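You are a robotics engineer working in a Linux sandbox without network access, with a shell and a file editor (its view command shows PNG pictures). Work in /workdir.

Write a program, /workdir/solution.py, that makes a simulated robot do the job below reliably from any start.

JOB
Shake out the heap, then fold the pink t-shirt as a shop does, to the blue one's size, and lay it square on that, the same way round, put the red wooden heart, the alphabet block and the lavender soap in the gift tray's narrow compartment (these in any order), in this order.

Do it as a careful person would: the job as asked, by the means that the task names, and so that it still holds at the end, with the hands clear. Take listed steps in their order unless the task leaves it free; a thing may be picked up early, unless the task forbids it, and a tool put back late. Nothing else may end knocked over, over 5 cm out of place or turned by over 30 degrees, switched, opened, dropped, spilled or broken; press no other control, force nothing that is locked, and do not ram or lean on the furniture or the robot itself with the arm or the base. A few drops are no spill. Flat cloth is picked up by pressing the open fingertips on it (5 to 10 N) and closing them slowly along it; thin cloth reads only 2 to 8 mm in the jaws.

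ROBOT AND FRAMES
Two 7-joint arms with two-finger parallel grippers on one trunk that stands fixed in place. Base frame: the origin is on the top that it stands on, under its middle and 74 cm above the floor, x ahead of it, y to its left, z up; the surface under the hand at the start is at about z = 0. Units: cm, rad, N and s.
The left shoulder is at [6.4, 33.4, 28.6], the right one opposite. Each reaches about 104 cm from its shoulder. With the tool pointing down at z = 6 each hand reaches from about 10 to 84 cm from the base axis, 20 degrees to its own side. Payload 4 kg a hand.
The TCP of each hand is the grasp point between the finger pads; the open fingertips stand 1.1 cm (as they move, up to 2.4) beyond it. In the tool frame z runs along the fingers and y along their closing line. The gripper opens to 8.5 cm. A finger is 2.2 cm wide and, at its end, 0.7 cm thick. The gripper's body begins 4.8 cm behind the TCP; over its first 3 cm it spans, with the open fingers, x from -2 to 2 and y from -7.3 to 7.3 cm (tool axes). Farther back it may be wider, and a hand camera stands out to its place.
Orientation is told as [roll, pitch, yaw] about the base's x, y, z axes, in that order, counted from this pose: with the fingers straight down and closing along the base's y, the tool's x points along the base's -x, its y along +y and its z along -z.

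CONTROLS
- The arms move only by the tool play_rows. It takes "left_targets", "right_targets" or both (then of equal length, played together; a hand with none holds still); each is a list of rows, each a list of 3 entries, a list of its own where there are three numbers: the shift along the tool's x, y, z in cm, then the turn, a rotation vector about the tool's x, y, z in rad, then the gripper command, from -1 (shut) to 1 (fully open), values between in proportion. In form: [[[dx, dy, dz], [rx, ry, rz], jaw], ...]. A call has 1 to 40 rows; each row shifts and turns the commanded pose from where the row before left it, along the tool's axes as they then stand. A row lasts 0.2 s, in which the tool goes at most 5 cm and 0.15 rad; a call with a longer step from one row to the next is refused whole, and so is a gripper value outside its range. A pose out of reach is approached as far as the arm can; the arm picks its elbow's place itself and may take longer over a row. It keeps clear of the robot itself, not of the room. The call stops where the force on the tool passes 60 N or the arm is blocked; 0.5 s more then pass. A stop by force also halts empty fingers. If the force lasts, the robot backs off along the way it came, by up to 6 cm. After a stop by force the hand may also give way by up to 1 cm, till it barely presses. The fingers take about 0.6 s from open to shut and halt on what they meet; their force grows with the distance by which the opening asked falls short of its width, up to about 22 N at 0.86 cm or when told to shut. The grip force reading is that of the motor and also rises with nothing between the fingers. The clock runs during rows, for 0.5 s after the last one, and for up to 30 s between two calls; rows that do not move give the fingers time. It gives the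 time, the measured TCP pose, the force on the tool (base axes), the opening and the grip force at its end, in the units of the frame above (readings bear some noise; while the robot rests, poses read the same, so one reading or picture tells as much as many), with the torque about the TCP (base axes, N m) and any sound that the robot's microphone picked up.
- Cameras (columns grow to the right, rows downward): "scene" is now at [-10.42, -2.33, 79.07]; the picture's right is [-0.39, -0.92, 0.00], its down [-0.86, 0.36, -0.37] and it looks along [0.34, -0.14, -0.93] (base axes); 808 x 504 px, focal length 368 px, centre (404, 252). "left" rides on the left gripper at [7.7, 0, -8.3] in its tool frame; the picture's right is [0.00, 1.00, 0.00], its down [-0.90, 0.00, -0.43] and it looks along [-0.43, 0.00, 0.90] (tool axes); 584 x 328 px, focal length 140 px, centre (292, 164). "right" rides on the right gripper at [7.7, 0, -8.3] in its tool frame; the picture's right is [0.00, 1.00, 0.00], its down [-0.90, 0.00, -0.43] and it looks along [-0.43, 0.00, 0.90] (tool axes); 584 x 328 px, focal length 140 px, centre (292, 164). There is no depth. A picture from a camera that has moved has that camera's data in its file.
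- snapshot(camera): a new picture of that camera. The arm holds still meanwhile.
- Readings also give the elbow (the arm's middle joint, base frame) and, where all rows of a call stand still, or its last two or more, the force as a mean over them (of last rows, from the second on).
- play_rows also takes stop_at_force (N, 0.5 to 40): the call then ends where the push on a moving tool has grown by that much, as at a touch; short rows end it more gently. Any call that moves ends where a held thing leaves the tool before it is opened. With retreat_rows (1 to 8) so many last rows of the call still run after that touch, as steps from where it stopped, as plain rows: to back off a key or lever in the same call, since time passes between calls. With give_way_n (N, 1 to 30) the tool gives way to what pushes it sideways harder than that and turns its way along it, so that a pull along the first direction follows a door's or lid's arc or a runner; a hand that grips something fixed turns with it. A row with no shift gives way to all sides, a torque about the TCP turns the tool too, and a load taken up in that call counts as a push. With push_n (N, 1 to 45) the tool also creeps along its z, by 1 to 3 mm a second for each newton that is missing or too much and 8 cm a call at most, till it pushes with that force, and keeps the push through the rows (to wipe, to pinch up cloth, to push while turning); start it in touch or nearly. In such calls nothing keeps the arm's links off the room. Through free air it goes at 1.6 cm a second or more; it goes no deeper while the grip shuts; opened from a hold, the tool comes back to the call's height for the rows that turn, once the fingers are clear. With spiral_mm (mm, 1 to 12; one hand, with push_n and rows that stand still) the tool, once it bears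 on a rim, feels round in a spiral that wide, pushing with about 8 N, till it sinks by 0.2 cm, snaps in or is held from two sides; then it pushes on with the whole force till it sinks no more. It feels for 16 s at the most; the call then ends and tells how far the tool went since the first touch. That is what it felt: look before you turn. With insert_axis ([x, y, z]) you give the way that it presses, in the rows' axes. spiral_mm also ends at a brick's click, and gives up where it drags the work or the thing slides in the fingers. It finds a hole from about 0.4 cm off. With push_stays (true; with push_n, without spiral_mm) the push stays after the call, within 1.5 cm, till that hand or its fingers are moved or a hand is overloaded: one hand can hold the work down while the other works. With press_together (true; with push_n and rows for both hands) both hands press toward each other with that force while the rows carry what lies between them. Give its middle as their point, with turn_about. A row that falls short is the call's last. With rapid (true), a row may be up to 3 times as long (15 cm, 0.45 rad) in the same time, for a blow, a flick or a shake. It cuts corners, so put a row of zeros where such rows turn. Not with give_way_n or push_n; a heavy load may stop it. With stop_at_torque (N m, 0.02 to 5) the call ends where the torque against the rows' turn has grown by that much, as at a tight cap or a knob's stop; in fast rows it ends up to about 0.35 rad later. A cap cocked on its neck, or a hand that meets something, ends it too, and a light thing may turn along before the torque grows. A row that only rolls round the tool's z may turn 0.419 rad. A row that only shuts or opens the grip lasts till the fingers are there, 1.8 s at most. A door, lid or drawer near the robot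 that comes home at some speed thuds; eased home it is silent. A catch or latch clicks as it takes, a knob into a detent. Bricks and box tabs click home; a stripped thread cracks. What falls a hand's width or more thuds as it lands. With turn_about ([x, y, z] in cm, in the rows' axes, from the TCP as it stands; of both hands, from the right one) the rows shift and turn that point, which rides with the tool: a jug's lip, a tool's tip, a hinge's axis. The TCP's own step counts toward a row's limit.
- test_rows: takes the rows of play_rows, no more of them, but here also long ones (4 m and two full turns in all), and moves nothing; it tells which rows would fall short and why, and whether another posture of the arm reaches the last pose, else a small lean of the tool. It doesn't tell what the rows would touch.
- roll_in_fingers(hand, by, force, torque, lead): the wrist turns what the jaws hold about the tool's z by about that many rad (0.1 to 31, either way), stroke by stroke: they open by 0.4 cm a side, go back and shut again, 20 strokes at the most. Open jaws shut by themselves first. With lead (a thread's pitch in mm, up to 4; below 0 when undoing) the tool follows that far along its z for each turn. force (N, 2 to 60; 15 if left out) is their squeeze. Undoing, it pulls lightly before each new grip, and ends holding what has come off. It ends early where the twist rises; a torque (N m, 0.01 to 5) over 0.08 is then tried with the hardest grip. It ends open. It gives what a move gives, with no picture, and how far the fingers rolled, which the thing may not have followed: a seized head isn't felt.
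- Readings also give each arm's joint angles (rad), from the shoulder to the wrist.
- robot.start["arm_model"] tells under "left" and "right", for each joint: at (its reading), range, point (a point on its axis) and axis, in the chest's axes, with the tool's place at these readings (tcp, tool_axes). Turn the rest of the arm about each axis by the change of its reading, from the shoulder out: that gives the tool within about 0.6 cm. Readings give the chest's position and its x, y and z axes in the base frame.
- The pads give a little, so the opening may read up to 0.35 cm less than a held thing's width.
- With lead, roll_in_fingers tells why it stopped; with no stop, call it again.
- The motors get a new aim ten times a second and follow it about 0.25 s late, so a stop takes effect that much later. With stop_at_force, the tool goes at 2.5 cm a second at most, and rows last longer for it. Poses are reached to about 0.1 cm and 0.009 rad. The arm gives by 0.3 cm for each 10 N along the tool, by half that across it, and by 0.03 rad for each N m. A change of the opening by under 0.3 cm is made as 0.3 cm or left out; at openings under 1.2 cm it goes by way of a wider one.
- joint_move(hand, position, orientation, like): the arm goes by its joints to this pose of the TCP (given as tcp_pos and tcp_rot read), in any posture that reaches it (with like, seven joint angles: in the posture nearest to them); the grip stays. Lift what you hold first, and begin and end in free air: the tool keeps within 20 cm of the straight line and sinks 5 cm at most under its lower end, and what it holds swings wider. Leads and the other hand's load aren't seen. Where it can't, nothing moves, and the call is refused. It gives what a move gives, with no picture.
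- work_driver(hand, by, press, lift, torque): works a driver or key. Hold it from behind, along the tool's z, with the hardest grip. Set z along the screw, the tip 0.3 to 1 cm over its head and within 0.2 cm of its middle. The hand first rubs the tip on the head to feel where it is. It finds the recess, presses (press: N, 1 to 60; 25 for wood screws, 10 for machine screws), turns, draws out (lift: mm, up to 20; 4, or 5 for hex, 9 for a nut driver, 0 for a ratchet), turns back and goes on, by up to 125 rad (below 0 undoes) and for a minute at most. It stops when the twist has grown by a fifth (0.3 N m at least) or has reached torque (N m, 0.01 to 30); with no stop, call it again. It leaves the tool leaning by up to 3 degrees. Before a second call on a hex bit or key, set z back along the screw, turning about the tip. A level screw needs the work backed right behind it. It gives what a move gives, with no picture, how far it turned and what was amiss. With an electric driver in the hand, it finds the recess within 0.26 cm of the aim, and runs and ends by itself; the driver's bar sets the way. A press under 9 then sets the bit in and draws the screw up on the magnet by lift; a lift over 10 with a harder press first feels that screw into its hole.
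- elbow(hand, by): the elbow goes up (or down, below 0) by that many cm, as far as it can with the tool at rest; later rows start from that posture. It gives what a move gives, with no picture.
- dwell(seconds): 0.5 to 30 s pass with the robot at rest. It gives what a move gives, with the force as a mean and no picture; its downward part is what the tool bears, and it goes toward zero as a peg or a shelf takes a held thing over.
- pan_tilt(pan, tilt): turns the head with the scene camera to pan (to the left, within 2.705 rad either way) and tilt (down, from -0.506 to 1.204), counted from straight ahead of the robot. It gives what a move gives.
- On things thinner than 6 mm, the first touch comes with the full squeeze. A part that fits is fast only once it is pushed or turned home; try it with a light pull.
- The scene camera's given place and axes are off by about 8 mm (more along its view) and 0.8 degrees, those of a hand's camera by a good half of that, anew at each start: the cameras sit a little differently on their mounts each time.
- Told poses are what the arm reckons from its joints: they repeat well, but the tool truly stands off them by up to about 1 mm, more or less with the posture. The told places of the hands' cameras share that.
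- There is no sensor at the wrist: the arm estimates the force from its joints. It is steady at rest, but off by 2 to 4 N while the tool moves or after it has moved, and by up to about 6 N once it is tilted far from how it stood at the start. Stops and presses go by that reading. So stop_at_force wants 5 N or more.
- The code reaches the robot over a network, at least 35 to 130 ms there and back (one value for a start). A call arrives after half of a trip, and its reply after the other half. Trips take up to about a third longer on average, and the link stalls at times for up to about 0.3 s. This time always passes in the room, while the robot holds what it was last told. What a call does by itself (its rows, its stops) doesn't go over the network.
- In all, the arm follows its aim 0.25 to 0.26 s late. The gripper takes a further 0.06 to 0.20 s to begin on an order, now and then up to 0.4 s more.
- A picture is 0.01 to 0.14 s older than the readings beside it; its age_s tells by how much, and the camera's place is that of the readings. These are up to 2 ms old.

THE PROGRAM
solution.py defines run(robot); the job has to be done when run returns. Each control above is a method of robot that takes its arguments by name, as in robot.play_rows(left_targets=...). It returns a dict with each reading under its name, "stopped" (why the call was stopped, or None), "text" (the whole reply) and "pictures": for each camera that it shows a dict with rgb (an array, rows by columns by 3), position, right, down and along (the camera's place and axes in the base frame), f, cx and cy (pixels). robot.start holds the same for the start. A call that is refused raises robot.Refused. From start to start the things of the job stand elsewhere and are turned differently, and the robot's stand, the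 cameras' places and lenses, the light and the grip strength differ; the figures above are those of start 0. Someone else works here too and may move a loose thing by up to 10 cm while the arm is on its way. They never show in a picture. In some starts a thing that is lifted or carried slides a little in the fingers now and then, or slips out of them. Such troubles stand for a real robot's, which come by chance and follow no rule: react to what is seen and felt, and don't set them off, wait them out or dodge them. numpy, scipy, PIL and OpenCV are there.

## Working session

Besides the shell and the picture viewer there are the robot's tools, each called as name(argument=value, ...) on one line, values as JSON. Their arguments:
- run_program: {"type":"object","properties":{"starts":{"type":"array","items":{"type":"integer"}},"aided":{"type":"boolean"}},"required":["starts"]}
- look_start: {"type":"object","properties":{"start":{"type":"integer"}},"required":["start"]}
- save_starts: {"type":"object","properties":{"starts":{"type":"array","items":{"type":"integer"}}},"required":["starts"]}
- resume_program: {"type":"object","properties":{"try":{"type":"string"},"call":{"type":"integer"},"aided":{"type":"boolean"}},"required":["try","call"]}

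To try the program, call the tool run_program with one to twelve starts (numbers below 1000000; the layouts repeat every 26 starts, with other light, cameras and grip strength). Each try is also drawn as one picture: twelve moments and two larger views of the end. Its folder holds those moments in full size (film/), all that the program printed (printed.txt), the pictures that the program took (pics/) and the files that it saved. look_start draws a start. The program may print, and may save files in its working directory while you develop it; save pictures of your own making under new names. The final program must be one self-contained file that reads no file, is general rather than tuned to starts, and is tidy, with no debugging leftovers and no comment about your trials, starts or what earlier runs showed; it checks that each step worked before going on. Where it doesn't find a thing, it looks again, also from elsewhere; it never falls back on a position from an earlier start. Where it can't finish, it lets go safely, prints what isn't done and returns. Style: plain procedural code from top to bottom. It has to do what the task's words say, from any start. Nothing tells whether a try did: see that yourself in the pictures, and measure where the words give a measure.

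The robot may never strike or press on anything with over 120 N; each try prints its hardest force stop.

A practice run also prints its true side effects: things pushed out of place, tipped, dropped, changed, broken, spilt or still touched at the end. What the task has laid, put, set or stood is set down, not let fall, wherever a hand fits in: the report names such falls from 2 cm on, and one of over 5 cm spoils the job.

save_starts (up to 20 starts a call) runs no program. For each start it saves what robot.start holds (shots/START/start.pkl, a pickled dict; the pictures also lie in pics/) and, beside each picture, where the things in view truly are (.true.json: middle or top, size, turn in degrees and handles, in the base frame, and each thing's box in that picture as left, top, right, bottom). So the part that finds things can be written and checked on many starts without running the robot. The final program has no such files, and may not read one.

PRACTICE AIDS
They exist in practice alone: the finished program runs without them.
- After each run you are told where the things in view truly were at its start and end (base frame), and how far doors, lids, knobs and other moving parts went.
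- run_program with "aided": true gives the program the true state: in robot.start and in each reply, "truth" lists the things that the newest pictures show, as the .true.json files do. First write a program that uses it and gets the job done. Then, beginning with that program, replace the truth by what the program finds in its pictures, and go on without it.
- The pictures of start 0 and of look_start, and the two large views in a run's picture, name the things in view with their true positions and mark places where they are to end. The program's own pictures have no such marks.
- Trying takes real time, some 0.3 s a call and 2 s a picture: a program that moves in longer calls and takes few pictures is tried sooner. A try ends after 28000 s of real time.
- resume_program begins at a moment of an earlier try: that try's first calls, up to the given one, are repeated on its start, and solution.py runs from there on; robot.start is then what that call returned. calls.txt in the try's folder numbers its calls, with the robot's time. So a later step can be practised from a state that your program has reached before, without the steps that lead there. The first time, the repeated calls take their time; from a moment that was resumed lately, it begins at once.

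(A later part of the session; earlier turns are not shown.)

```bash
cd /workdir; ls; wc -l src/* tools/*; cat tools/build.sh; cat src/a_head.py src/b_move.py
```

```text
out
pics
runs
shots
solution.py
src
src_017
start0
tools
    61 src/a_head.py
   197 src/b_move.py
    74 src/c_see.py
   105 src/d_table.py
    30 src/dbg.py
   122 src/e_grip.py
    94 src/f_shape.py
   233 src/g_spread.py
   100 src/h_fold.py
    49 src/i_board.py
    67 src/j_find.py
    54 tools/base.py
     3 tools/build.sh
    17 tools/e1.py
    38 tools/e10.py
     9 tools/e11.py
    45 tools/e2.py
    38 tools/e3.py
    47 tools/e4.py
    21 tools/e5.py
    35 tools/e6.py
    44 tools/e7.py
    15 tools/e8.py
    94 tools/e9.py
    13 tools/env.py
    35 tools/fake.py
    76 tools/fold.py
    24 tools/kin.py
    14 tools/lay_sheet.py
    12 tools/layouts.py
    17 tools/mont.py
    29 tools/mv.py
    97 tools/mv2.py
    56 tools/mv3.py
    18 tools/r1.py
    16 tools/sheet0.py
    12 tools/st.py
    16 tools/states.py
     7 tools/sub.py
    15 tools/sv.py
    13 tools/t1.py
    11 tools/t2.py
    15 tools/t3.py
    13 tools/t4.py
    19 tools/t5.py
    33 tools/vis.py
    66 tools/x1.py
    71 tools/x2.py
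    12 tools/xv.py
  2302 total
#!/bin/bash
# build.sh run_file : development build with logging
cd /workdir; (for f in src/[a-z]_*.py src/dbg.py $1; do cat $f; echo; echo; done) > solution.py; python3 -c "import ast;ast.parse(open('solution.py').read())" && wc -l solution.py
"""Shake out the pink t-shirt, fold it, lay it on the blue one and fill the tray's narrow compartment.

Lengths are in cm and angles in rad, in the base frame. A frame on the table is (x, y, heading);
within it a point is (to the right, ahead). A shirt's frame has its origin in the middle of the
hem and heads toward the collar.
"""
import itertools

import cv2
import numpy as np
from scipy import ndimage
from scipy.spatial.distance import cdist
from scipy.spatial.transform import Rotation

SIDE = {"left": 1, "right": -1}
OTHER = {"left": "right", "right": "left"}
SHOULDER = {side: np.array([6.0, 33.0 * sign, 28.6]) for side, sign in SIDE.items()}
UPPER_ARM, FOREARM, HAND = 42.1, 31.4, 33.35  # the hand counts from the wrist to the shut fingertips
TIP = 2.4                                     # shut fingertips beyond the TCP
OPEN = 8.5
UP = np.array([0.0, 0.0, 1.0])
FINGERS_DOWN = np.diag([-1.0, 1.0, -1.0])

now = {}  # the robot, its last readings, the hands' aims and what is known of the table


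class Trouble(Exception):
    """A step did not go as it should."""


# ---------------------------------------------------------------- geometry

def unit(v):
    v = np.asarray(v, float)
    return v / max(np.linalg.norm(v), 1e-9)


def wrap(angle, period=2 * np.pi):
    return (angle + period / 2) % period - period / 2


def bearing(v):
    return np.arctan2(v[1], v[0])


def ahead(heading):
    return np.array([np.cos(heading), np.sin(heading)])


def across(heading):
    return np.array([np.sin(heading), -np.cos(heading)])


def from_frame(points, frame):
    return frame[:2] + np.asarray(points, float) @ [across(frame[2]), ahead(frame[2])]


def to_frame(points, frame):
    return (np.asarray(points, float) - frame[:2]) @ np.c_[across(frame[2]), ahead(frame[2])]


# ---------------------------------------------------------------- moving the hands
# A hand's aim is [x, y, z of the fingertips, yaw, lean x, lean y, opening]. At yaw pi the jaws close
# along y and the camera is on the far side; the lean is the way, and the angle, that the wrist tilts.

def call(name, **arguments):
    reply = getattr(now["robot"], name)(**arguments)
    if "left_tcp_pos" in reply:
        now["reading"] = reply
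    return reply


def reading(side, name):
    return np.array(now["reading"][side + "_" + name])


def measured_pose(side):
    turn = Rotation.from_euler("xyz", reading(side, "tcp_rot")).as_matrix()
    return reading(side, "tcp_pos"), turn @ FINGERS_DOWN


def fingertips(side):
    position, axes = measured_pose(side)
    return position + TIP * axes[:, 2]


def jaw(opening):
    return float(np.clip(2 * opening / OPEN - 1, -1, 1))


def wrist_way(lean):
    angle = np.linalg.norm(lean)
    return np.r_[unit(lean) * np.sin(angle), np.cos(angle)]


def natural_yaw(side, wrist):
    return np.pi + bearing(wrist - SHOULDER[side])


def kept_in_reach(side, aim):
    """An aim moved forward as far as needed: high up, the wrist cannot come near the shoulder."""
    nearest, sideways = np.interp(aim[2], [32, 44], [0, 32]), aim[1] - SHOULDER[side][1]
    return np.r_[max(aim[0], SHOULDER[side][0] + np.sqrt(max(nearest ** 2 - sideways ** 2, 0))), aim[1:]]


def tool_axes(way, yaw):
    tilt = unit(np.cross(UP, way)) * np.arccos(np.clip(way[2], -1, 1))
    return (Rotation.from_rotvec(tilt) * Rotation.from_rotvec(UP * yaw)).as_matrix() @ FINGERS_DOWN


def reachable_axes(side, aim, outward=0.0):
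    """Tool axes for an aim, leaned and turned back as far as the arm's joints need it."""
    tip, lean = aim[:3], aim[4:6] + [0, SIDE[side] * outward]
    for _ in range(3):
        arm = tip + HAND * wrist_way(lean) - SHOULDER[side]
        nearest = np.interp(arm[2], [8, 25], [26.5, 35])
        missing = np.sqrt(max(nearest ** 2 - arm[1] ** 2, 0)) - arm[0]
        lean = lean + [max(missing, 0) / HAND, 0]
    way, back = wrist_way(lean), SHOULDER[side] - tip
    length, back = np.linalg.norm(back), unit(back)
    least = min((length ** 2 + HAND ** 2 - 70.0 ** 2) / (2 * length * HAND), 1.0)
    if way @ back < least:
        way = back * least + unit(way - back * (way @ back)) * np.sqrt(1 - least ** 2)
    natural = natural_yaw(side, tip + HAND * way)
    return tool_axes(way, np.clip(aim[3], natural - 2.8, natural + 2.8))


def arm_spheres(side, aim, axes):
    """Middles and radii of spheres that cover an arm, with some room to spare."""
    tip, (x, y, z) = aim[:3], axes.T
    shoulder, wrist = SHOULDER[side], tip - HAND * z
    span, line = np.linalg.norm(wrist - shoulder), unit(wrist - shoulder)
    along = min((UPPER_ARM ** 2 - FOREARM ** 2 + span ** 2) / (2 * span), UPPER_ARM)
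    elbow = shoulder + line * along + unit(UP - line * line[2]) * np.sqrt(UPPER_ARM ** 2 - along ** 2)
    knuckle = y * (aim[6] / 3 + 3)
    links = [(shoulder - 25 * UP, shoulder, 7.0), (shoulder, elbow, 7.0), (elbow, wrist, 6.3),
             (wrist, tip - 17 * z, 5.6), (tip - 17 * z, tip - 9 * z, 4.6),
             (tip - 7 * z - knuckle, tip - 7 * z + knuckle, 2.0), (tip - 11 * z, tip - 11 * z + 7.7 * x, 2.6)]
    return np.vstack([np.linspace(a, b, 9) for a, b, _ in links]), np.repeat([r for _, _, r in links], 9)


def clear_axes(aims, moving):
    """Tool axes for both hands, the moving ones leaned apart till the arms clear each other.

    Also gives the lean that this took and the overlap that is left."""
    best = None
    for outward in np.arange(0, 0.61, 0.04):
        axes = {side: reachable_axes(side, aims[side], outward * (side in moving)) for side in SIDE}
        (a, a_radii), (b, b_radii) = (arm_spheres(side, aims[side], axes[side]) for side in SIDE)
        overlap = max(0.0, -(cdist(a, b) - a_radii[:, None] - b_radii).min())
        if best is None or overlap < best[2] - 0.02:
            best = axes, outward, overlap
        if overlap == 0:
            break
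    return best


def strain(aims):
    """How badly a pair of aims suits the arms."""
    axes, _, total = clear_axes(aims, SIDE)
    for side, aim in aims.items():
        total += Rotation.from_matrix(tool_axes(wrist_way(aim[4:6]), aim[3]).T @ axes[side]).magnitude()
        total += 0.04 * abs(aim[3] - natural_yaw(side, aim[:3]))
    return total


def aim_at(xy, z, closing, lean=(0, 0)):
    """The aim of a shut hand whose jaws close along a heading."""
    return np.r_[xy, z, closing + np.pi / 2, lean, 0]


def easiest(plans):
    """Of plans that each list aims for one hand or both, the easiest for the arms.

    A hand may be turned half round throughout. Gives the plan's number, its aims and their strain."""
    best = None
    for number, plan in enumerate(plans):
        turns = [[turn for turn in np.pi * np.arange(-3, 4)
                  if abs(aims[0][3] + turn - natural_yaw(side, aims[0][:3])) < 2.7] for side, aims in plan.items()]
        for choice in itertools.product(*turns):
            turned = {side: np.array(plan[side]) + np.eye(7)[3] * turn for side, turn in zip(plan, choice)}
            total = np.mean([strain({**now["aim"], **dict(zip(turned, aims))}) for aims in zip(*turned.values())])
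            if best is None or total < best[2]:
                best = number, turned, total
    return best


def to(xy=None, z=None, yaw=None, lean=None, opening=None, rows=1):
    """A waypoint; what is left out stays as it is."""
    x, y = (None, None) if xy is None else xy
    lean_x, lean_y = (None, None) if lean is None else lean
    return np.array([x, y, z, yaw, lean_x, lean_y, opening], float), rows


def rows_between(start, end, opening, count):
    turn = Rotation.from_matrix(start[1].T @ end[1]).as_rotvec() / count
    rows = []
    for k in range(count):
        axes = start[1] @ Rotation.from_rotvec(turn * k).as_matrix()
        rows.append([(axes.T @ (end[0] - start[0]) / count).tolist(), turn.tolist(), jaw(opening)])
    return rows


def move(paths, step=4.5, **options):
    """Play waypoints for one hand or for both together; raises Trouble unless they arrive."""
    aims = now["aim"]
    poses = {side: measured_pose(side) for side in paths}
    rows = {side: [] for side in paths}
    for waypoints in zip(*paths.values()):
        starts = {side: aims[side] for side in paths}
        ends = {side: np.where(np.isnan(w), aims[side], w) for side, (w, _) in zip(paths, waypoints)}
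        count = max([least for _, least in waypoints]
                    + [np.linalg.norm((ends[s] - starts[s])[:3]) / step * 1.04 for s in paths]
                    + [np.linalg.norm((ends[s] - starts[s])[3:6]) / 0.135 for s in paths])
        for share in np.linspace(0, 1, int(np.ceil(count)) + 1)[1:]:
            aims.update({s: kept_in_reach(s, starts[s] + share * (ends[s] - starts[s])) for s in paths})
            axes = clear_axes(aims, paths)[0]
            nexts = {side: (aims[side][:3] - TIP * axes[side][:, 2], axes[side]) for side in paths}
            parts = max(max(np.linalg.norm(nexts[s][0] - poses[s][0]) / (step * 1.05), 0.5,
                            Rotation.from_matrix(poses[s][1].T @ axes[s]).magnitude() / 0.148) for s in paths)
            for side in paths:
                rows[side] += rows_between(poses[side], nexts[side], aims[side][6], int(np.ceil(parts)))
            poses = nexts
    stopped = None
    for first in range(0, len(rows[side]), 40):
        stopped = call("play_rows", **{s + "_targets": rows[s][first:first + 40] for s in paths}, **options)["stopped"]
        if stopped:
            break
    short = max(np.linalg.norm(fingertips(side) - aims[side][:3]) for side in paths)
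    if stopped or short > 2.0:
        for side in paths:
            aims[side][:3] = fingertips(side)
        if "stop_at_force" not in options:
            raise Trouble(stopped or "a hand fell short by %.0f cm" % short)
    return stopped


def move_both(waypoints, **options):
    return move({side: waypoints for side in SIDE}, **options)


def take_posture():
    """Bring both arms into their working posture, high over the table with the elbows up."""
    waiting = ["right", "left", "right"]
    for side in waiting:
        aim = np.array([44.0, 30.0 * SIDE[side], 38.0, np.pi, 0, 0, OPEN])
        if np.linalg.norm(fingertips(side) - aim[:3]) > 0.5 or side not in now["aim"]:
            try:
                call("joint_move", hand=side, position=(aim[:3] + TIP * UP).tolist(), orientation=[0, 0, np.pi],
                     like=[0.08, 0.2, 0, 1.3, 0, 1.6, -0.08])
            except now["robot"].Refused:
                continue
        now["aim"][side] = aim
    if len(now["aim"]) < 2:
        raise Trouble("an arm does not reach its working posture")
    move_both([to(opening=OPEN)])
```

```bash
cd /workdir; cat src/c_see.py src/d_table.py
```

```text
# ---------------------------------------------------------------- seeing
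# Colours are told as three tones, counted from the table's: rosy (red and blue against green),
# warm (red against blue) and light. A top view holds them for each cell of a level plane.

CELL = 0.25
GRID = np.dstack(np.meshgrid(np.arange(0, 64, CELL), np.arange(-84, 92, CELL), indexing="ij"))


def project(picture, points):
    rays = points - picture["position"]
    depth = np.maximum(rays @ picture["along"], 1e-3)
    return (picture["cx"] - 0.5 + picture["f"] * (rays @ picture["right"]) / depth,
            picture["cy"] - 0.5 + picture["f"] * (rays @ picture["down"]) / depth)


def tones_at(picture, places, z):
    """The tones that a picture shows at an array of places at height z; NaN where it shows none."""
    u, v = project(picture, np.dstack([places, np.broadcast_to(z, places.shape[:2])]))
    return cv2.remap(picture["tones"], u.astype(np.float32), v.astype(np.float32), cv2.INTER_LINEAR,
                     borderValue=(np.nan,) * 3)


def at_places(view, places):
    cells = np.clip(np.rint((places - GRID[0, 0]) / CELL).astype(int), 0, np.array(view.shape) - 1)
    return view[cells[..., 0], cells[..., 1]]


def add_tones(picture, camera):
    rgb = cv2.GaussianBlur(picture["rgb"].astype(np.float32), (0, 0), 0.8) + 4
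    red, green, blue = np.log(rgb).transpose(2, 0, 1)
    picture["tones"] = np.dstack([red + blue - 2 * green, red - blue, np.log(rgb.mean(2))])
    if camera not in now["tint"]:
        middle = (abs(GRID[..., 0] - 30) < 20) & (abs(GRID[..., 1]) < 35)
        now["tint"][camera] = np.nanmedian(tones_at(picture, GRID, 0)[middle], axis=0)
    picture["tones"] -= now["tint"][camera]
    return picture


def look(camera):
    return add_tones(call("snapshot", camera=camera)["pictures"][camera], camera)


def is_pink(tones):
    rosy, warm, light = np.moveaxis(tones, -1, 0)
    return (rosy > 0.16) & (rosy < 0.65) & (warm < 0.7 * rosy - 0.02) & (warm > -0.3) & (light > -1.5)


def is_blue(tones):
    rosy, warm, light = np.moveaxis(tones, -1, 0)
    return (warm < -0.34) & (rosy > -0.07) & (rosy < 0.25) & (light > -0.7)


def is_green(tones):
    rosy, warm, light = np.moveaxis(tones, -1, 0)
    return (rosy < -0.11) & (warm < -0.12) & (light < -0.1) & (light > -1.2)


def patches(mask, least):
    """The patches of a top view's mask of at least that area, with their holes filled, largest first."""
    labels, count = ndimage.label(ndimage.binary_opening(mask, np.ones((3, 3))))
    areas = np.bincount(labels.ravel(), minlength=count + 1)[1:] * CELL ** 2
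    return [ndimage.binary_fill_holes(labels == k + 1) for k in np.argsort(-areas) if areas[k] >= least]


def distance_from(mask):
    """For each cell its distance from a mask, below zero inside it."""
    return (ndimage.distance_transform_edt(~mask) - ndimage.distance_transform_edt(mask)) * CELL


def box_around(points, heading):
    """The frame nearest to a heading, and the size, of the smallest rectangle around points."""
    middle, _, degrees = cv2.minAreaRect(points.astype(np.float32))
    frame = np.r_[middle, heading + wrap(np.radians(degrees) - heading, np.pi / 2)]
    return frame, np.ptp(to_frame(points, frame), axis=0)
# ---------------------------------------------------------------- the table

TRAY, BOARD = np.array([23.0, 32.0]), np.array([10.0, 26.0])
CORNERS = np.array([(-1, -1), (1, -1), (1, 1), (-1, 1)])
TRAY_FROM_PILE, COMPARTMENT_FROM_TRAY = 4.3, 11.8  # both toward the collar
DIVIDER = -7.85
NEAR_LIMIT, FAR_LIMIT = 15.0, 55.0                # of where both hands can work on cloth
PILE_TOP, RIM_TOP, BOARD_TOP = 4.5, 2.6, 0.8


def within(frame, size):
    return (abs(to_frame(GRID, frame)) < np.asarray(size) / 2).all(axis=-1)


def tray_of(pile):
    return np.r_[from_frame([0, -TRAY_FROM_PILE], pile), pile[2]]


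def find_pile(picture):
    """Frame of the blue shirt's middle, heading away from its collar."""
    for patch in patches(is_blue(tones_at(picture, GRID, PILE_TOP - 0.5)), 180):
        frame, size = box_around(GRID[patch], 0.0)
        if patch.sum() * CELL ** 2 > 0.82 * size.prod() and abs(size - 17).max() < 3:
            return frame
    return None


def find_board(picture):
    """Frame of the board's middle, heading along it."""
    green = ndimage.binary_closing(is_green(tones_at(picture, GRID, BOARD_TOP)), np.ones((5, 5)))
    for patch in patches(green, 120):
        frame, size = box_around(GRID[patch], 0.0)
        if abs(np.sort(size) - BOARD).max() < 3.5:
            return frame + [0, 0, np.pi / 2 * (size[0] > size[1])]
    return None


def first_found(find, pictures):
    return next((found for found in map(find, pictures) if found is not None), None)


def survey():
    """Find the pile, the board, the heap and the table's edges, from high up and then from elsewhere."""
    pictures = []
    for x, y in ((44, 30), (36, 16), (40, 46)):
        move({side: [to([x, y * sign], 38)] for side, sign in SIDE.items()})
        pictures += [look(side) for side in SIDE]
        pile = first_found(find_pile, pictures[::2] + pictures[1::2])
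        board = first_found(find_board, pictures[1::2] + pictures[::2])
        heaps = [patch for patch in (pink_patch(picture, 3.0) for picture in pictures) if patch is not None]
        if pile is not None and board is not None and heaps:
            break
    else:
        raise Trouble("the blue shirt, the board or the pink shirt is not in sight")
    bare = np.zeros(GRID.shape[:2], bool)
    for picture in pictures:
        tones = tones_at(picture, GRID, 0)
        rosy, warm, light = np.moveaxis(tones, -1, 0)
        bare |= (abs(rosy) < 0.12) & (warm > -0.33) & (warm < 0.2) & (light > -0.6) | is_pink(tones)
    bare |= within(board, BOARD + 5) | within(tray_of(pile), TRAY + 6)
    off_table = ndimage.binary_opening(~bare, np.ones((9, 9)), border_value=1) | (GRID[..., 0] > FAR_LIMIT)
    heap = np.sum(heaps, axis=0) >= min(len(heaps), 2)
    heap = heap if heap.any() else heaps[0]
    now.update(pile=pile, board=board, board_home=board, off_table=off_table, heap=heap, shirt=GRID[heap].mean(0))


def map_table(board):
    """Note for each cell the room to the nearest thing, and how bad it is to lay cloth there."""
    on_board, on_tray = within(board, BOARD), within(tray_of(now["pile"]), TRAY)
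    cost = 10.0 * now["off_table"]
    cost[on_board], cost[on_tray], cost[within(board, BOARD - 4)] = 1.0, 2.5, 5.0
    cost[GRID[..., 0] < NEAR_LIMIT] = 3.0
    now.update(room=distance_from(on_board | on_tray), cost=ndimage.gaussian_filter(cost, 1.5 / CELL, mode="nearest"))


def filled(outline, spacing=2.0):
    """Evenly spaced points inside an outline."""
    low, high = outline.min(0), outline.max(0)
    points = np.dstack(np.meshgrid(*[np.linspace(a + 0.3, b - 0.3, int((b - a) / spacing) + 1)
                                     for a, b in zip(low, high)])).reshape(-1, 2)
    return points[[cv2.pointPolygonTest(outline.astype(np.float32), tuple(p), False) >= 0 for p in points]]


def free_place(outline, headings, to_pinch=()):
    """The frame in which an outline lies freest, with room for a finger at the places to be pinched.

    Among equals it is near the middle of the work and near the first heading. Also gives its cost."""
    points = filled(outline)
    centre = points.mean(0)
    middles = np.dstack(np.meshgrid(np.arange(24, 46.0), np.arange(-26, 32.0))).reshape(-1, 2)
    best = None
    for heading in headings:
        cloth, fingers = (middles[:, None] + from_frame(np.reshape(part, (-1, 2)) - centre, np.array([0, 0, heading]))
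                          for part in (points, to_pinch))
        cramp = np.maximum(4 - at_places(now["room"], fingers), 0)
        costs = (at_places(now["cost"], cloth).mean(1) + 0.008 * (cramp ** 2).sum(1)
                 + 0.06 * abs(wrap(heading - headings[0])) + 2e-4 * ((middles - now["middle"]) ** 2).sum(1))
        if best is None or costs.min() < best[1]:
            best = np.r_[from_frame(-centre, np.r_[middles[costs.argmin()], heading]), heading], costs.min()
    return best


def around(heading, spread):
    """Headings within a spread of one, that one first."""
    return heading + np.r_[0, np.linspace(-spread, spread, 2 * int(spread / 0.08) + 1)]
```

```bash
cd /workdir; cat src/e_grip.py src/f_shape.py
```

```text
# ---------------------------------------------------------------- taking hold of cloth and letting go

PINCH_OPENING = 4.0


def holds(side):
    return now["aim"][side][6] == 0 and reading(side, "opening") > 0.08


def edge_seen(side, edge, outward):
    """The cloth's edge as the hand over it sees it."""
    steps = np.arange(-3.0, 3.0, 0.1)
    places = edge + steps[:, None, None] * outward + np.linspace(-0.9, 0.9, 7)[:, None] * across(bearing(outward))
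    pink = is_pink(tones_at(look(side), places, 0.6)).mean(axis=1) > 0.4
    if pink[-1] or not pink.any():
        raise Trouble("the cloth's edge is not where it was")
    return edge + outward * steps[pink].max()


def press_and_shut(outwards):
    """Press the fingertips down and shut the jaws so that the finger on the cloth stays where it is."""
    rows = {}
    for side, outward in outwards.items():
        shift = (measured_pose(side)[1].T @ np.r_[-outward, 0] * PINCH_OPENING / 8).tolist()
        still = [0, 0, 0]
        rows[side + "_targets"] = ([[still, still, jaw(PINCH_OPENING)]] * 2
                                   + [[shift, still, jaw(PINCH_OPENING * k / 4)] for k in (3, 2, 1, 0)]
                                   + [[still, still, -1]])
    call("play_rows", push_n=7, **rows)
    for side in outwards:
        now["aim"][side][[0, 1, 2, 6]] = *fingertips(side), 0


def pinch_middle(edge, outward, bite):
    """Where the open jaws go to pinch an edge: farther in where a finger would come down on a thing."""
    for depth in np.arange(bite, bite + 7, 0.25):
        middle = edge + outward * (PINCH_OPENING / 2 - depth)
        if at_places(now["room"], middle + np.outer([-1, 1], outward) * (PINCH_OPENING / 2 + 0.3)).min() > 1.8:
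            return middle
    raise Trouble("there is no room for a pinch")


def pinch(aims, outwards, bite=2.5):
    """Pinch the cloth's edge at each hand's aim, and lift it a little."""
    waiting = list(aims)
    for depth in (bite, bite + 0.8):
        move({side: [to(z=max(now["aim"][side][2], 8), opening=PINCH_OPENING),
                     to(pinch_middle(aims[side][:2], outwards[side], depth), 8, aims[side][3], aims[side][4:6])]
              for side in waiting})
        edges = {side: edge_seen(side, aims[side][:2], outwards[side]) for side in waiting}
        move({side: [to(pinch_middle(edges[side], outwards[side], depth), 4.5),
                     to(z=0.2 + np.linalg.norm(measured_pose(side)[1][:2, 2]), rows=2)] for side in waiting})
        press_and_shut({side: outwards[side] for side in waiting})
        move({side: [to(z=1.5, rows=2)] for side in waiting})
        waiting = [side for side in waiting if not holds(side)]
        hands('pinched')  #dbg
        if not waiting:
            return
    let_go({side: -outwards[side] for side in aims})
    raise Trouble("a pinch took no cloth")


def lowest_safe(place, way):
    """How low the fingertips may go when they arrive at a place along a way and sweep on."""
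    return 0.8 if at_places(now["room"], place + np.outer(np.arange(-5, 6), way)).min() > 2.2 else 6.0


def let_go(ways, opening=1.8):
    """Open a little and sweep on along each hand's way, which unrolls the pinched edge; then rise."""
    paths = {}
    for side, way in ways.items():
        place, z = now["aim"][side][:2], now["aim"][side][2]
        paths[side] = [to(opening=opening, rows=3), to(place + 2.1 * way, z + 0.3, rows=3),
                       to(place + 3.5 * way, z + 1.4, rows=2), to(z=z + 8)]
    move(paths)


def shake(sides):
    move({side: [to(z=now["aim"][side][2] - 10), to(z=now["aim"][side][2])] * 2 for side in sides},
         step=14, rapid=True)


def pair_now():
    """Middle and span of the two hands, and the heading that has the left one on its left."""
    left, right = now["aim"]["left"][:2], now["aim"]["right"][:2]
    return (left + right) / 2, np.linalg.norm(left - right), wrap(bearing(left - right) - np.pi / 2)


def pair_places(middle, span, heading):
    return {side: middle - sign * span / 2 * across(heading) for side, sign in SIDE.items()}


def carry_pair(middle, z, heading):
    """Lift what both hands hold and bring it, turning with it, over a place."""
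    start, span, first = pair_now()
    yaws = {side: now["aim"][side][3] for side in SIDE}
    paths = {side: [to(z=max(now["aim"][side][2], 13))] for side in SIDE}
    for share, height in zip(np.linspace(0, 1, 5), [0.7, 0.95, 1, 1, 1]):
        places = pair_places(start + share * (middle - start), span - 1, first + share * (heading - first))
        for side in SIDE:
            paths[side].append(to(places[side], z * height, yaws[side] + share * (heading - first), (0, 0)))
    move(paths)


def stretch(widest):
    """Draw the hands apart till the cloth between them is taut; gives their span."""
    middle, span, heading = pair_now()

    def set_span(width):
        move({side: [to(place)] for side, place in pair_places(middle, width, heading).items()})
        return (reading("left", "contact_force") - reading("right", "contact_force"))[:2] @ across(heading)

    span += 0.6
    slack, pull = set_span(span), 0
    while span < widest and pull < 6:
        span += 1.2
        pull = set_span(span) - slack
    set_span(span - 0.8)
    log('span', span, pull)  #dbg
    if not all(map(holds, SIDE)):
        raise Trouble("the cloth slipped from a hand")
    return span
# ---------------------------------------------------------------- the pink shirt's shape

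HALF_SHIRT = np.array([(12.8, 0), (12.8, 18.3), (16.2, 17.5), (20.3, 24.2), (11, 29.8), (5, 32.7), (2.5, 32.1)])
SHIRT = np.vstack([HALF_SHIRT, HALF_SHIRT[::-1] * [-1, 1]])
PRINT = np.array([0, 20.5])
HEM, BODY = 8.5, 14.0  # how far up the sides a fit goes; the body's also takes in the neck


def pink_patch(picture, z=0.7):
    found = patches(is_pink(tones_at(picture, GRID, z)), 40)
    return found[0] if found else None


def hover(side, middle, z):
    """Hold a hand's camera over a place, with the other hand out of its way."""
    other = OTHER[side]
    aside = [40, SIDE[other] * max(SIDE[other] * middle[1] + 28, 15)]
    move({hand: [to(z=max(now["aim"][hand][2], 12)), to(place, z, np.pi, (0, 0), PINCH_OPENING)]
          for hand, place in ((side, middle - [3, 0]), (other, aside))})
    return look(side)


def search_shirt():
    """Where the pink shirt lies, seen from high up with both hands and then from nearer."""
    for x, y in ((44, 30), (34, 18), (34, 48)):
        move({side: [to(z=max(now["aim"][side][2], 20)), to([x, y * sign], 38, np.pi, (0, 0), PINCH_OPENING)]
              for side, sign in SIDE.items()})
        found = [GRID[patch] for patch in (pink_patch(look(side), 3.0) for side in SIDE) if patch is not None]
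        if found:
            return max(found, key=len).mean(0)
    raise Trouble("the pink shirt is not in sight")


def look_down(middle, z=30.0, height=0.7):
    """The shirt from straight above: its patch of a top view, and that view."""
    for _ in range(4):
        picture = hover("left" if middle[1] > 0 else "right", np.maximum(middle, [26, -99]), z)
        patch = pink_patch(picture, height)
        seen = search_shirt() if patch is None else GRID[patch].mean(0)
        if patch is not None and np.linalg.norm(seen - middle) < 7:
            now["shirt"] = seen
            keep('down', {k: v for k, v in picture.items() if k != 'tones'}, 'left' if middle[1] > 0 else 'right')  #dbg
            return patch, tones_at(picture, GRID, height)
        middle = seen
    raise Trouble("the pink shirt is not where it was seen")


def fit(patch, part):
    """The frame in which a part of the flat shirt's outline matches a patch best, and by how much it misses."""
    points = np.dstack(np.meshgrid(np.arange(-15.75, 16, 1.5), np.arange(-2, 36, 1.5))).reshape(-1, 2)
    wanted = np.array([-cv2.pointPolygonTest(SHIRT.astype(np.float32), tuple(point), True) for point in points])
    used = (abs(wanted) < 2.4) & ((points[:, 1] < part) | (abs(points[:, 0]) < 9) & (part == BODY))
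    centre = points[used].mean(0)
    points, wanted, outside = points[used] - centre, wanted[used], np.clip(distance_from(patch), -3, 3)
    middle, heading = GRID[patch].mean(0), 0.0
    for reach, shifts, swing, turns in ((15, 21, np.pi, 49), (1.5, 7, 0.15, 11), (0.5, 5, 0.03, 5)):
        middles = middle + np.dstack(np.meshgrid(*[np.linspace(-reach, reach, shifts)] * 2)).reshape(-1, 2)
        best = None
        for turn in heading + np.linspace(-swing, swing, turns):
            misses = at_places(outside, middles[:, None] + from_frame(points, np.array([0, 0, turn]))) - wanted
            errors = np.sqrt((misses ** 2).mean(1))
            if best is None or errors.min() < best[0]:
                best = errors.min(), middles[errors.argmin()], turn
        error, middle, heading = best
    return np.r_[from_frame(-centre, np.r_[middle, heading]), wrap(heading)], error


def shows_print(patch, tones, frame):
    near = np.linalg.norm(GRID - from_frame(PRINT, frame), axis=-1) < 8
    return (near & ndimage.binary_erosion(patch, iterations=4) & ~is_pink(tones)).sum() * CELL ** 2 > 5


def roughness(patch, tones, frame):
    """How strongly creases show in the middle of the shirt's back."""
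    light = np.nan_to_num(tones[..., 2])
    creases = abs(ndimage.gaussian_filter(light, 0.3 / CELL) - ndimage.gaussian_filter(light, 1.0 / CELL))
    middle = within(np.r_[from_frame([0, 14.5], frame), frame[2]], [19, 22]) & ndimage.binary_erosion(patch, iterations=8)
    return 100 * np.percentile(creases[middle], 97) if middle.any() else 99.0


def reach_of(points, axis, sign, at):
    """How far points reach along an axis, one way, where the other coordinate has a given value."""
    line = points[abs(points[:, 1 - axis] - at) < 0.6, axis]
    if not len(line):
        raise Trouble("the cloth has no edge where one should be")
    return sign * (sign * line).max()


def tip_of(points, start):
    """The point of the cloth farthest from a place, and the way it points."""
    distances = np.linalg.norm(points - start, axis=1)
    tip = points[distances > distances.max() - 0.4].mean(0)
    tip = points[np.linalg.norm(points - tip, axis=1).argmin()]
    return tip, unit(tip - points[np.linalg.norm(points - tip, axis=1) < 5].mean(0))
```

```bash
cd /workdir; cat src/g_spread.py src/h_fold.py
```

```text
# ---------------------------------------------------------------- shaking the shirt out

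HUNG_BY_CORNERS = np.array([(-19, 3), (19, 3), (13, -23), (-13, -23)], float)
HUNG_BY_HEM = -SHIRT
HUNG_BY_SHOULDERS = SHIRT - [0, 28]
SHOULDER_GRIP = 11.0
FOLD_PINCHES = [(sign * x, y) for sign in (-1, 1) for x, y in ((22, -5), (17, -5), (14.5, -26))]


def grab(points, height=2.6):
    """Take a fistful of the heap with the nearer hand; gives that hand."""
    middle = points[np.linalg.norm(points - points.mean(0), axis=1).argmin()]
    side = "left" if middle[1] > 0 else "right"
    move({side: [to(middle, 16, opening=OPEN), to(z=height)]})
    move({side: [to(opening=0, rows=4), to(z=height + 8)]})
    hands('grabbed')  #dbg
    if not holds(side):
        raise Trouble("the hand took no cloth from the heap")
    return side


def step_aside(side, *places, z=30.0):
    """Take an empty hand up and out of the way of places."""
    y = SIDE[side] * max([15] + [SIDE[side] * place[1] + 27 for place in places])
    move({side: [to(z=max(now["aim"][side][2], 14)), to([40, y], z, np.pi, (0, 0), PINCH_OPENING)]})


def hanging_length(side):
    """How far the cloth hangs down from a hand, as the other hand sees it."""
    picture, tip = look(OTHER[side]), fingertips(side)
    level, drop = np.meshgrid(np.arange(-16, 16, CELL), np.arange(0, 43, CELL))
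    places = tip[:2] + level[..., None] * across(bearing(tip - picture["position"]))
    found = patches(is_pink(tones_at(picture, places, tip[2] - drop)), 30)
    if not found:
        raise Trouble("no cloth hangs from the hand")
    return np.clip(drop[found[0]].max() - 1, 12, 40)


def lay_as_rope(side):
    """Shake what one hand holds and lay it down in a line, the lowest point first; gives the line's frame."""
    step_aside(OTHER[side], now["middle"], now["aim"][side], z=38)
    move({side: [to(z=30, lean=(0, 0)), to(z=43), to(now["middle"], 45, np.pi)]})
    shake([side])
    length = hanging_length(side)
    outline = np.array([(-7, -2), (7, -2), (7, length - 6), (3, length + 2), (-3, length + 2), (-7, length - 6)])
    frame, _ = free_place(outline, around(SIDE[side] * 0.8, 0.8), [(-4, 0), (4, 0), (-4, 4), (4, 4)])
    move({side: [to(frame[:2], length + 2), to(from_frame([0, length - 1], frame), 6)]})
    if not holds(side):
        raise Trouble("the cloth slipped from the hand")
    now["shirt"] = from_frame([0, length / 2], frame)
    log('rope', side, frame, 'hang', length)  #dbg
    return frame


def look_beside(side, place):
    """The cloth around a place, seen by a free hand while the other still holds it."""
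    held = now["aim"][OTHER[side]][:2]
    over = np.maximum(place - [3, 0], [20, -99])
    over[1] = SIDE[side] * max(SIDE[side] * over[1], SIDE[side] * held[1] + 16)
    move({side: [to(z=max(now["aim"][side][2], 14)), to(over, 30, np.pi, (0, 0), PINCH_OPENING)]})
    picture = look(side)
    keep('rope', {k: v for k, v in picture.items() if k != 'tones'}, side)  #dbg
    patch = pink_patch(picture)
    if patch is None:
        raise Trouble("the laid cloth is not in sight")
    return patch


def pinch_tip(side, tip, outward):
    _, aims, _ = easiest([{side: [aim_at(tip, 1, bearing(outward))]}])
    pinch({side: aims[side][0]}, {side: outward}, bite=2.3)


def spread_between_hands():
    """Lift two held corners over a free place and draw them apart; gives that place and their span."""
    place, _ = min((free_place(HUNG_BY_CORNERS, around(way, 0.7), [(-13, -24), (0, -24), (13, -24)])
                    for way in (np.pi, 0)), key=lambda found: found[1])
    carry_pair(from_frame([0, -11], place), 38, wrap(place[2], np.pi))
    return place, stretch(42)


def hang_by_two_corners(side):
    """Pass the shirt from hand to hand, each taking its lowest point, till two far corners are held.

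    Gives the hand that took hold last and the place for laying the shirt."""
    for _ in range(5):
        frame, other = lay_as_rope(side), OTHER[side]
        held = now["aim"][side][:2].copy()
        tip, outward = tip_of(GRID[look_beside(other, now["shirt"])], held + 10 * ahead(frame[2]))
        both = np.linalg.norm(tip - held) > 26
        if not both:
            let_go({side: ahead(frame[2])}, PINCH_OPENING)
            step_aside(side, tip)
        pinch_tip(other, tip, outward)
        if both:
            place, span = spread_between_hands()
            if span > 33:
                return other, place
            move({side: [to(opening=PINCH_OPENING, rows=4), to(z=43)]})
        side = other
    raise Trouble("no two far corners of the shirt came to hand")


def lay_by_corners(side):
    """From one hold, work toward two neighbouring corners, and lay the shirt out by them."""
    side, place = hang_by_two_corners(side)
    other, way = OTHER[side], ahead(place[2])
    lay_down(place, 23)
    let_go({other: way})
    patch = look_beside(other, now["shirt"])
    log('CORNERS hem %.2f' % fit(patch, HEM, closed=False)[1], score())  #dbg
    if fit(patch, HEM, closed=False)[1] < 0.8:
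        return let_go({side: way})
    pinch_tip(other, *tip_of(GRID[patch], from_frame([0, 100], place)))
    place, _ = spread_between_hands()
    lay_down(place, 25)
    let_go({hand: ahead(place[2]) for hand in SIDE})


def lay_down(frame, length):
    """Shake what both hands hold and lay it out, so that the held edge ends in the middle of a frame."""
    shake(SIDE)
    way = ahead(frame[2])
    move({side: [to(place - way * back * (length + 3), max(0.8 + up * length, lowest_safe(place, way)))
                 for back, up in ((1, 1.03), (0.72, 0.82), (0.48, 0.53), (0.22, 0.2), (0, 0))]
          for side, place in pair_places(frame[:2], *pair_now()[1:]).items()})
    now["shirt"] = from_frame([0, -length / 2], frame)


def ways_to_carry(grips, outward, frame, orders=(1, -1)):
    """Plans for pinching two places of an edge and bringing them, spread, to a frame.

    With order 1 the first place ends on the frame's left. Each plan comes with the hands' heading."""
    plans, span = [], np.linalg.norm(grips[0] - grips[1])
    for order, (left, right) in itertools.product(orders, ((0, 1), (1, 0))):
        first = wrap(bearing(grips[left] - grips[right]) - np.pi / 2)
        last = wrap(frame[2] + (0 if (left == 0) == (order == 1) else np.pi))
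        if max(abs(first), abs(last)) < 2.0:
            plan = {}
            for side, grip in (("left", grips[left]), ("right", grips[right])):
                closing = bearing(outward) + last - first
                plan[side] = [aim_at(grip, 1, bearing(outward))] + [
                    aim_at(pair_places(from_frame([0, back], frame), span, last)[side], z, closing)
                    for back, z in ((-30, 30), (0, 1))]
            plans.append((plan, last))
    return plans


def lay_again(grips, outward, outline, choices):
    """Pinch two places of an edge, shake the shirt and lay it out by the easiest of the choices."""
    length = -outline[:, 1].min()
    plans = [(plan, heading, frame) for frame, orders in choices
             for plan, heading in ways_to_carry(grips, outward, frame, orders)]
    if not plans:
        return False
    number, aims, effort = easiest([plan for plan, _, _ in plans])
    _, heading, frame = plans[number]
    log('lay_again', frame, 'heading', heading, 'strain', effort, 'of', len(plans))  #dbg
    if effort > 1.0 and len(choices) == 1:
        return False
    pinch({side: aims[side][0] for side in SIDE}, {side: outward for side in SIDE})
    carry_pair(from_frame([0, -length / 2], frame), length + 12, heading)
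    stretch(np.linalg.norm(grips[0] - grips[1]) + 12)
    lay_down(frame, length)
    let_go({side: ahead(frame[2]) for side in SIDE})
    return True


def sideways(outline, to_pinch):
    """The freest places for laying the shirt to the left and to the right."""
    found = [free_place(outline, around(way * np.pi / 2, 0.25), to_pinch) for way in (1, -1)]
    return [(frame, (1, -1)) for frame, cost in found if cost < min(cost for _, cost in found) + 0.1] * 2


def lay_by_hem(points, frame):
    local = to_frame(points, frame)
    sides = [reach_of(local, 0, sign, 2.0) - sign * 1.8 for sign in (-1, 1)]
    grips = from_frame([(x, reach_of(local, 1, -1, x)) for x in sides], frame)
    lay_again(grips, -ahead(frame[2]), HUNG_BY_HEM, sideways(HUNG_BY_HEM, [(-11, -30), (11, -30)]))


def lay_by_shoulders(points, frame, face_up):
    """Lay the shirt face down with its collar far if the hands can; else sideways, whence they can."""
    local = to_frame(points, frame)
    grips = from_frame([(x, reach_of(local, 1, 1, x)) for x in (-SHOULDER_GRIP, SHOULDER_GRIP)], frame)
    if lay_again(grips, ahead(frame[2]), HUNG_BY_SHOULDERS,
                                         [(now["place"], [-1 if face_up else 1])]):
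        return True
    lay_again(grips, ahead(frame[2]), HUNG_BY_SHOULDERS, sideways(HUNG_BY_SHOULDERS, [(-11, 3), (11, 3)]))
    return False


def pinch_a_corner(points):
    tip, outward = tip_of(points, points.mean(0))
    side = "left" if tip[1] > points[:, 1].mean() else "right"
    step_aside(OTHER[side], tip)
    pinch_tip(side, tip, outward)
    return side


def spread_further(last):
    """One step toward the shirt lying flat and face down; gives the name of the step."""
    patch, tones = look_down(now["shirt"])
    points = GRID[patch]
    whole, hem = fit(patch, SHIRT), fit(patch, HEM, closed=False)
    face_up = shows_print(patch, tones, whole[0])
    log('STATE area %d whole %.2f hem %.2f up %s' % (len(points) / 16, whole[1], hem[1], face_up), whole[0], score())  #dbg
    log('rough', roughness(patch, tones, whole[0]))  #dbg
    if last == "face down" and whole[1] < 1.1 and not face_up:
        now["flat"] = whole[0], points
        return "flat"
    if whole[1] < 2.1 and len(points) * CELL ** 2 > 740 and (last != "face down" or hem[1] > 1.0):
        return "face down" if lay_by_shoulders(points, whole[0], face_up) else "sideways"
    if hem[1] < 1.0:
        lay_by_hem(points, hem[0])
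        return "hem"
    lay_by_corners(grab(points) if len(points) * CELL ** 2 < 300 else pinch_a_corner(points))
    return "corners"


def recover():
    """Put down whatever cloth the hands hold and bring the arms up."""
    holding = [side for side in SIDE if holds(side)]
    try:
        for side in holding[1:] + [side for side in SIDE if side not in holding]:
            move({side: [to(opening=PINCH_OPENING, rows=3), to(z=max(now["aim"][side][2], 16))]})
        for side in holding[:1]:
            frame = lay_as_rope(side)
            let_go({side: ahead(frame[2])}, PINCH_OPENING)
    except Trouble:
        call("play_rows", **{side + "_targets": [[[0, 0, 0], [0, 0, 0], 0]] * 3 + [[[0, 0, -3], [0, 0, 0], 0]] * 4
                             for side in SIDE})
        take_posture()
# ---------------------------------------------------------------- folding and stacking

FOLD_LINE = 7.0     # of the sides, from the shirt's middle line
FOLDED_LENGTH = 17.5
LEAN_APART = 0.2    # of two hands that work close together


def pinch_pair(grips, outward, ends, turn=0.0, bite=2.5, apart=0.0):
    """Pinch two places of an edge, with the hands that can best take them on to their ends."""
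    plans = []
    for order in ((0, 1), (1, 0)):
        if abs(wrap(bearing(grips[order[0]] - grips[order[1]]) - np.pi / 2)) < 2.3:
            plans.append({side: [aim_at(places[k], z, bearing(outward) + angle, apart * unit(places[k] - places[1 - k]))
                                 for places, z, angle in ((grips, 1, 0), (ends, 6, turn))]
                          for side, k in zip(SIDE, order)})
    _, aims, effort = easiest(plans)
    log('pair', effort, aims['left'][0], aims['right'][0])  #dbg
    pinch({side: aims[side][0] for side in SIDE}, {side: outward for side in SIDE}, bite)


def turn_over(line, outward, z):
    """Carry the pinched edge in an arc over a fold line through a place, lay it down and let go."""
    paths = {}
    for side in SIDE:
        start = now["aim"][side][:2]
        radius = (start - line) @ outward
        paths[side] = [to(start - outward * radius * (1 - np.cos(angle)), z + 0.7 * radius * np.sin(angle), rows=2)
                       for angle in np.linspace(0, np.pi, 9)[2:]]
    move(paths)
    hands('turned')  #dbg
    let_go({side: -outward for side in SIDE})


def fold_side(points, frame, sign):
    """Fold a side of the shirt, with its sleeve, onto its back."""
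    local, outward = to_frame(points, frame), sign * across(frame[2])
    levels = reach_of(local, 1, -1, sign * 10) + 1.8, local[(sign * local[:, 0]).argmax(), 1] - 0.3
    edge = np.array([(reach_of(local, 0, sign, y), y) for y in levels])
    pinch_pair(from_frame(edge, frame), outward, from_frame(edge * [-1, 1] + [sign * 2 * FOLD_LINE, 0], frame))
    turn_over(from_frame([sign * FOLD_LINE, 0], frame), outward, 1.2)


def near_corners(points, frame, inset=2.3):
    """The places to pinch at the end of a strip that is opposite its collar."""
    local = to_frame(points, frame)
    middle = local[:, 1].min() + 3
    sides = [reach_of(local, 0, sign, middle) - sign * inset for sign in (-1, 1)]
    return np.array([(x, reach_of(local, 1, -1, x)) for x in sides])


def fold_hem(points, frame):
    """Fold the strip's hem up toward its collar."""
    line = to_frame(points, frame)[:, 1].max() - FOLDED_LENGTH + 0.3
    edge = near_corners(points, frame)
    pinch_pair(from_frame(edge, frame), -ahead(frame[2]), from_frame(edge * [1, -1] + [0, 2 * line], frame),
               apart=LEAN_APART)
    turn_over(from_frame([0, line], frame), -ahead(frame[2]), 2.2)


def stack(points, frame, pile):
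    """Lift the folded shirt by its fold and turn it over onto the pile, the collar touching first."""
    edge, length = near_corners(points, frame), np.ptp(to_frame(points, frame)[:, 1])
    turn = wrap(pile[2] - frame[2])
    pinch_pair(from_frame(edge, frame), -ahead(frame[2]), from_frame(edge * [1, 0], pile), turn, 3.0, LEAN_APART)
    held = {side: to_frame(now["aim"][side][:2], frame) for side in SIDE}
    yaws = {side: now["aim"][side][3] + turn for side in SIDE}
    hang = length / 2 - np.mean([place[1] for place in held.values()])
    move({side: [to(from_frame(held[side] + [0, along * hang], frame), up * hang, rows=2)
                 for along, up in ((0.07, 0.27), (0.27, 0.6), (0.6, 1.0), (0.8, 1.6))] for side in SIDE})
    hands('packet up')  #dbg
    paths = {}
    for side in SIDE:
        lean = LEAN_APART * np.sign(held[side][0]) * across(pile[2])
        paths[side] = [to(from_frame([held[side][0], hang * along - length / 2], pile), PILE_TOP + 1.2 + hang * up,
                          yaws[side], lean, rows=3)
                       for along, up in ((-0.07, 1.3), (-0.07, 0.95), (0.25, 0.75), (0.55, 0.48), (0.8, 0.2), (1, 0))]
    move({side: path[:1] for side, path in paths.items()}, step=3)
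    call('snapshot', camera='scene')  #dbg
    move({side: path[1:] for side, path in paths.items()})
    hands('packet laid')  #dbg
    let_go({side: ahead(pile[2]) for side in SIDE}, 2.4)
    now["shirt"] = pile[:2]


def fold_and_stack(frame, points):
    for sign in (1, -1):
        fold_side(points, frame, sign)
        points = GRID[look_down(now["shirt"])[0]]
        log('SIDE', to_frame(points, frame).min(0), to_frame(points, frame).max(0), score())  #dbg
    frame, size = box_around(points, frame[2])
    log('STRIP', frame, size, len(points) / 16 / size.prod())  #dbg
    fold_hem(points, frame)
    points = GRID[look_down(from_frame([0, 6], frame), 20, 1.5)[0]]
    frame, size = box_around(points, frame[2])
    log('PACKET', frame, size, len(points) / 16 / size.prod(), score())  #dbg
    pile = find_pile(hover("left", now["pile"][:2], 26))
    stack(points, frame, pile)
    points = GRID[look_down(pile[:2], 24, PILE_TOP + 1.5)[0]]
    frame, size = box_around(points, pile[2])
    log('STACKED', to_frame(frame[:2], pile), frame[2] - pile[2], size, len(points) / 16 / size.prod(), true('pink'))  #dbg
```

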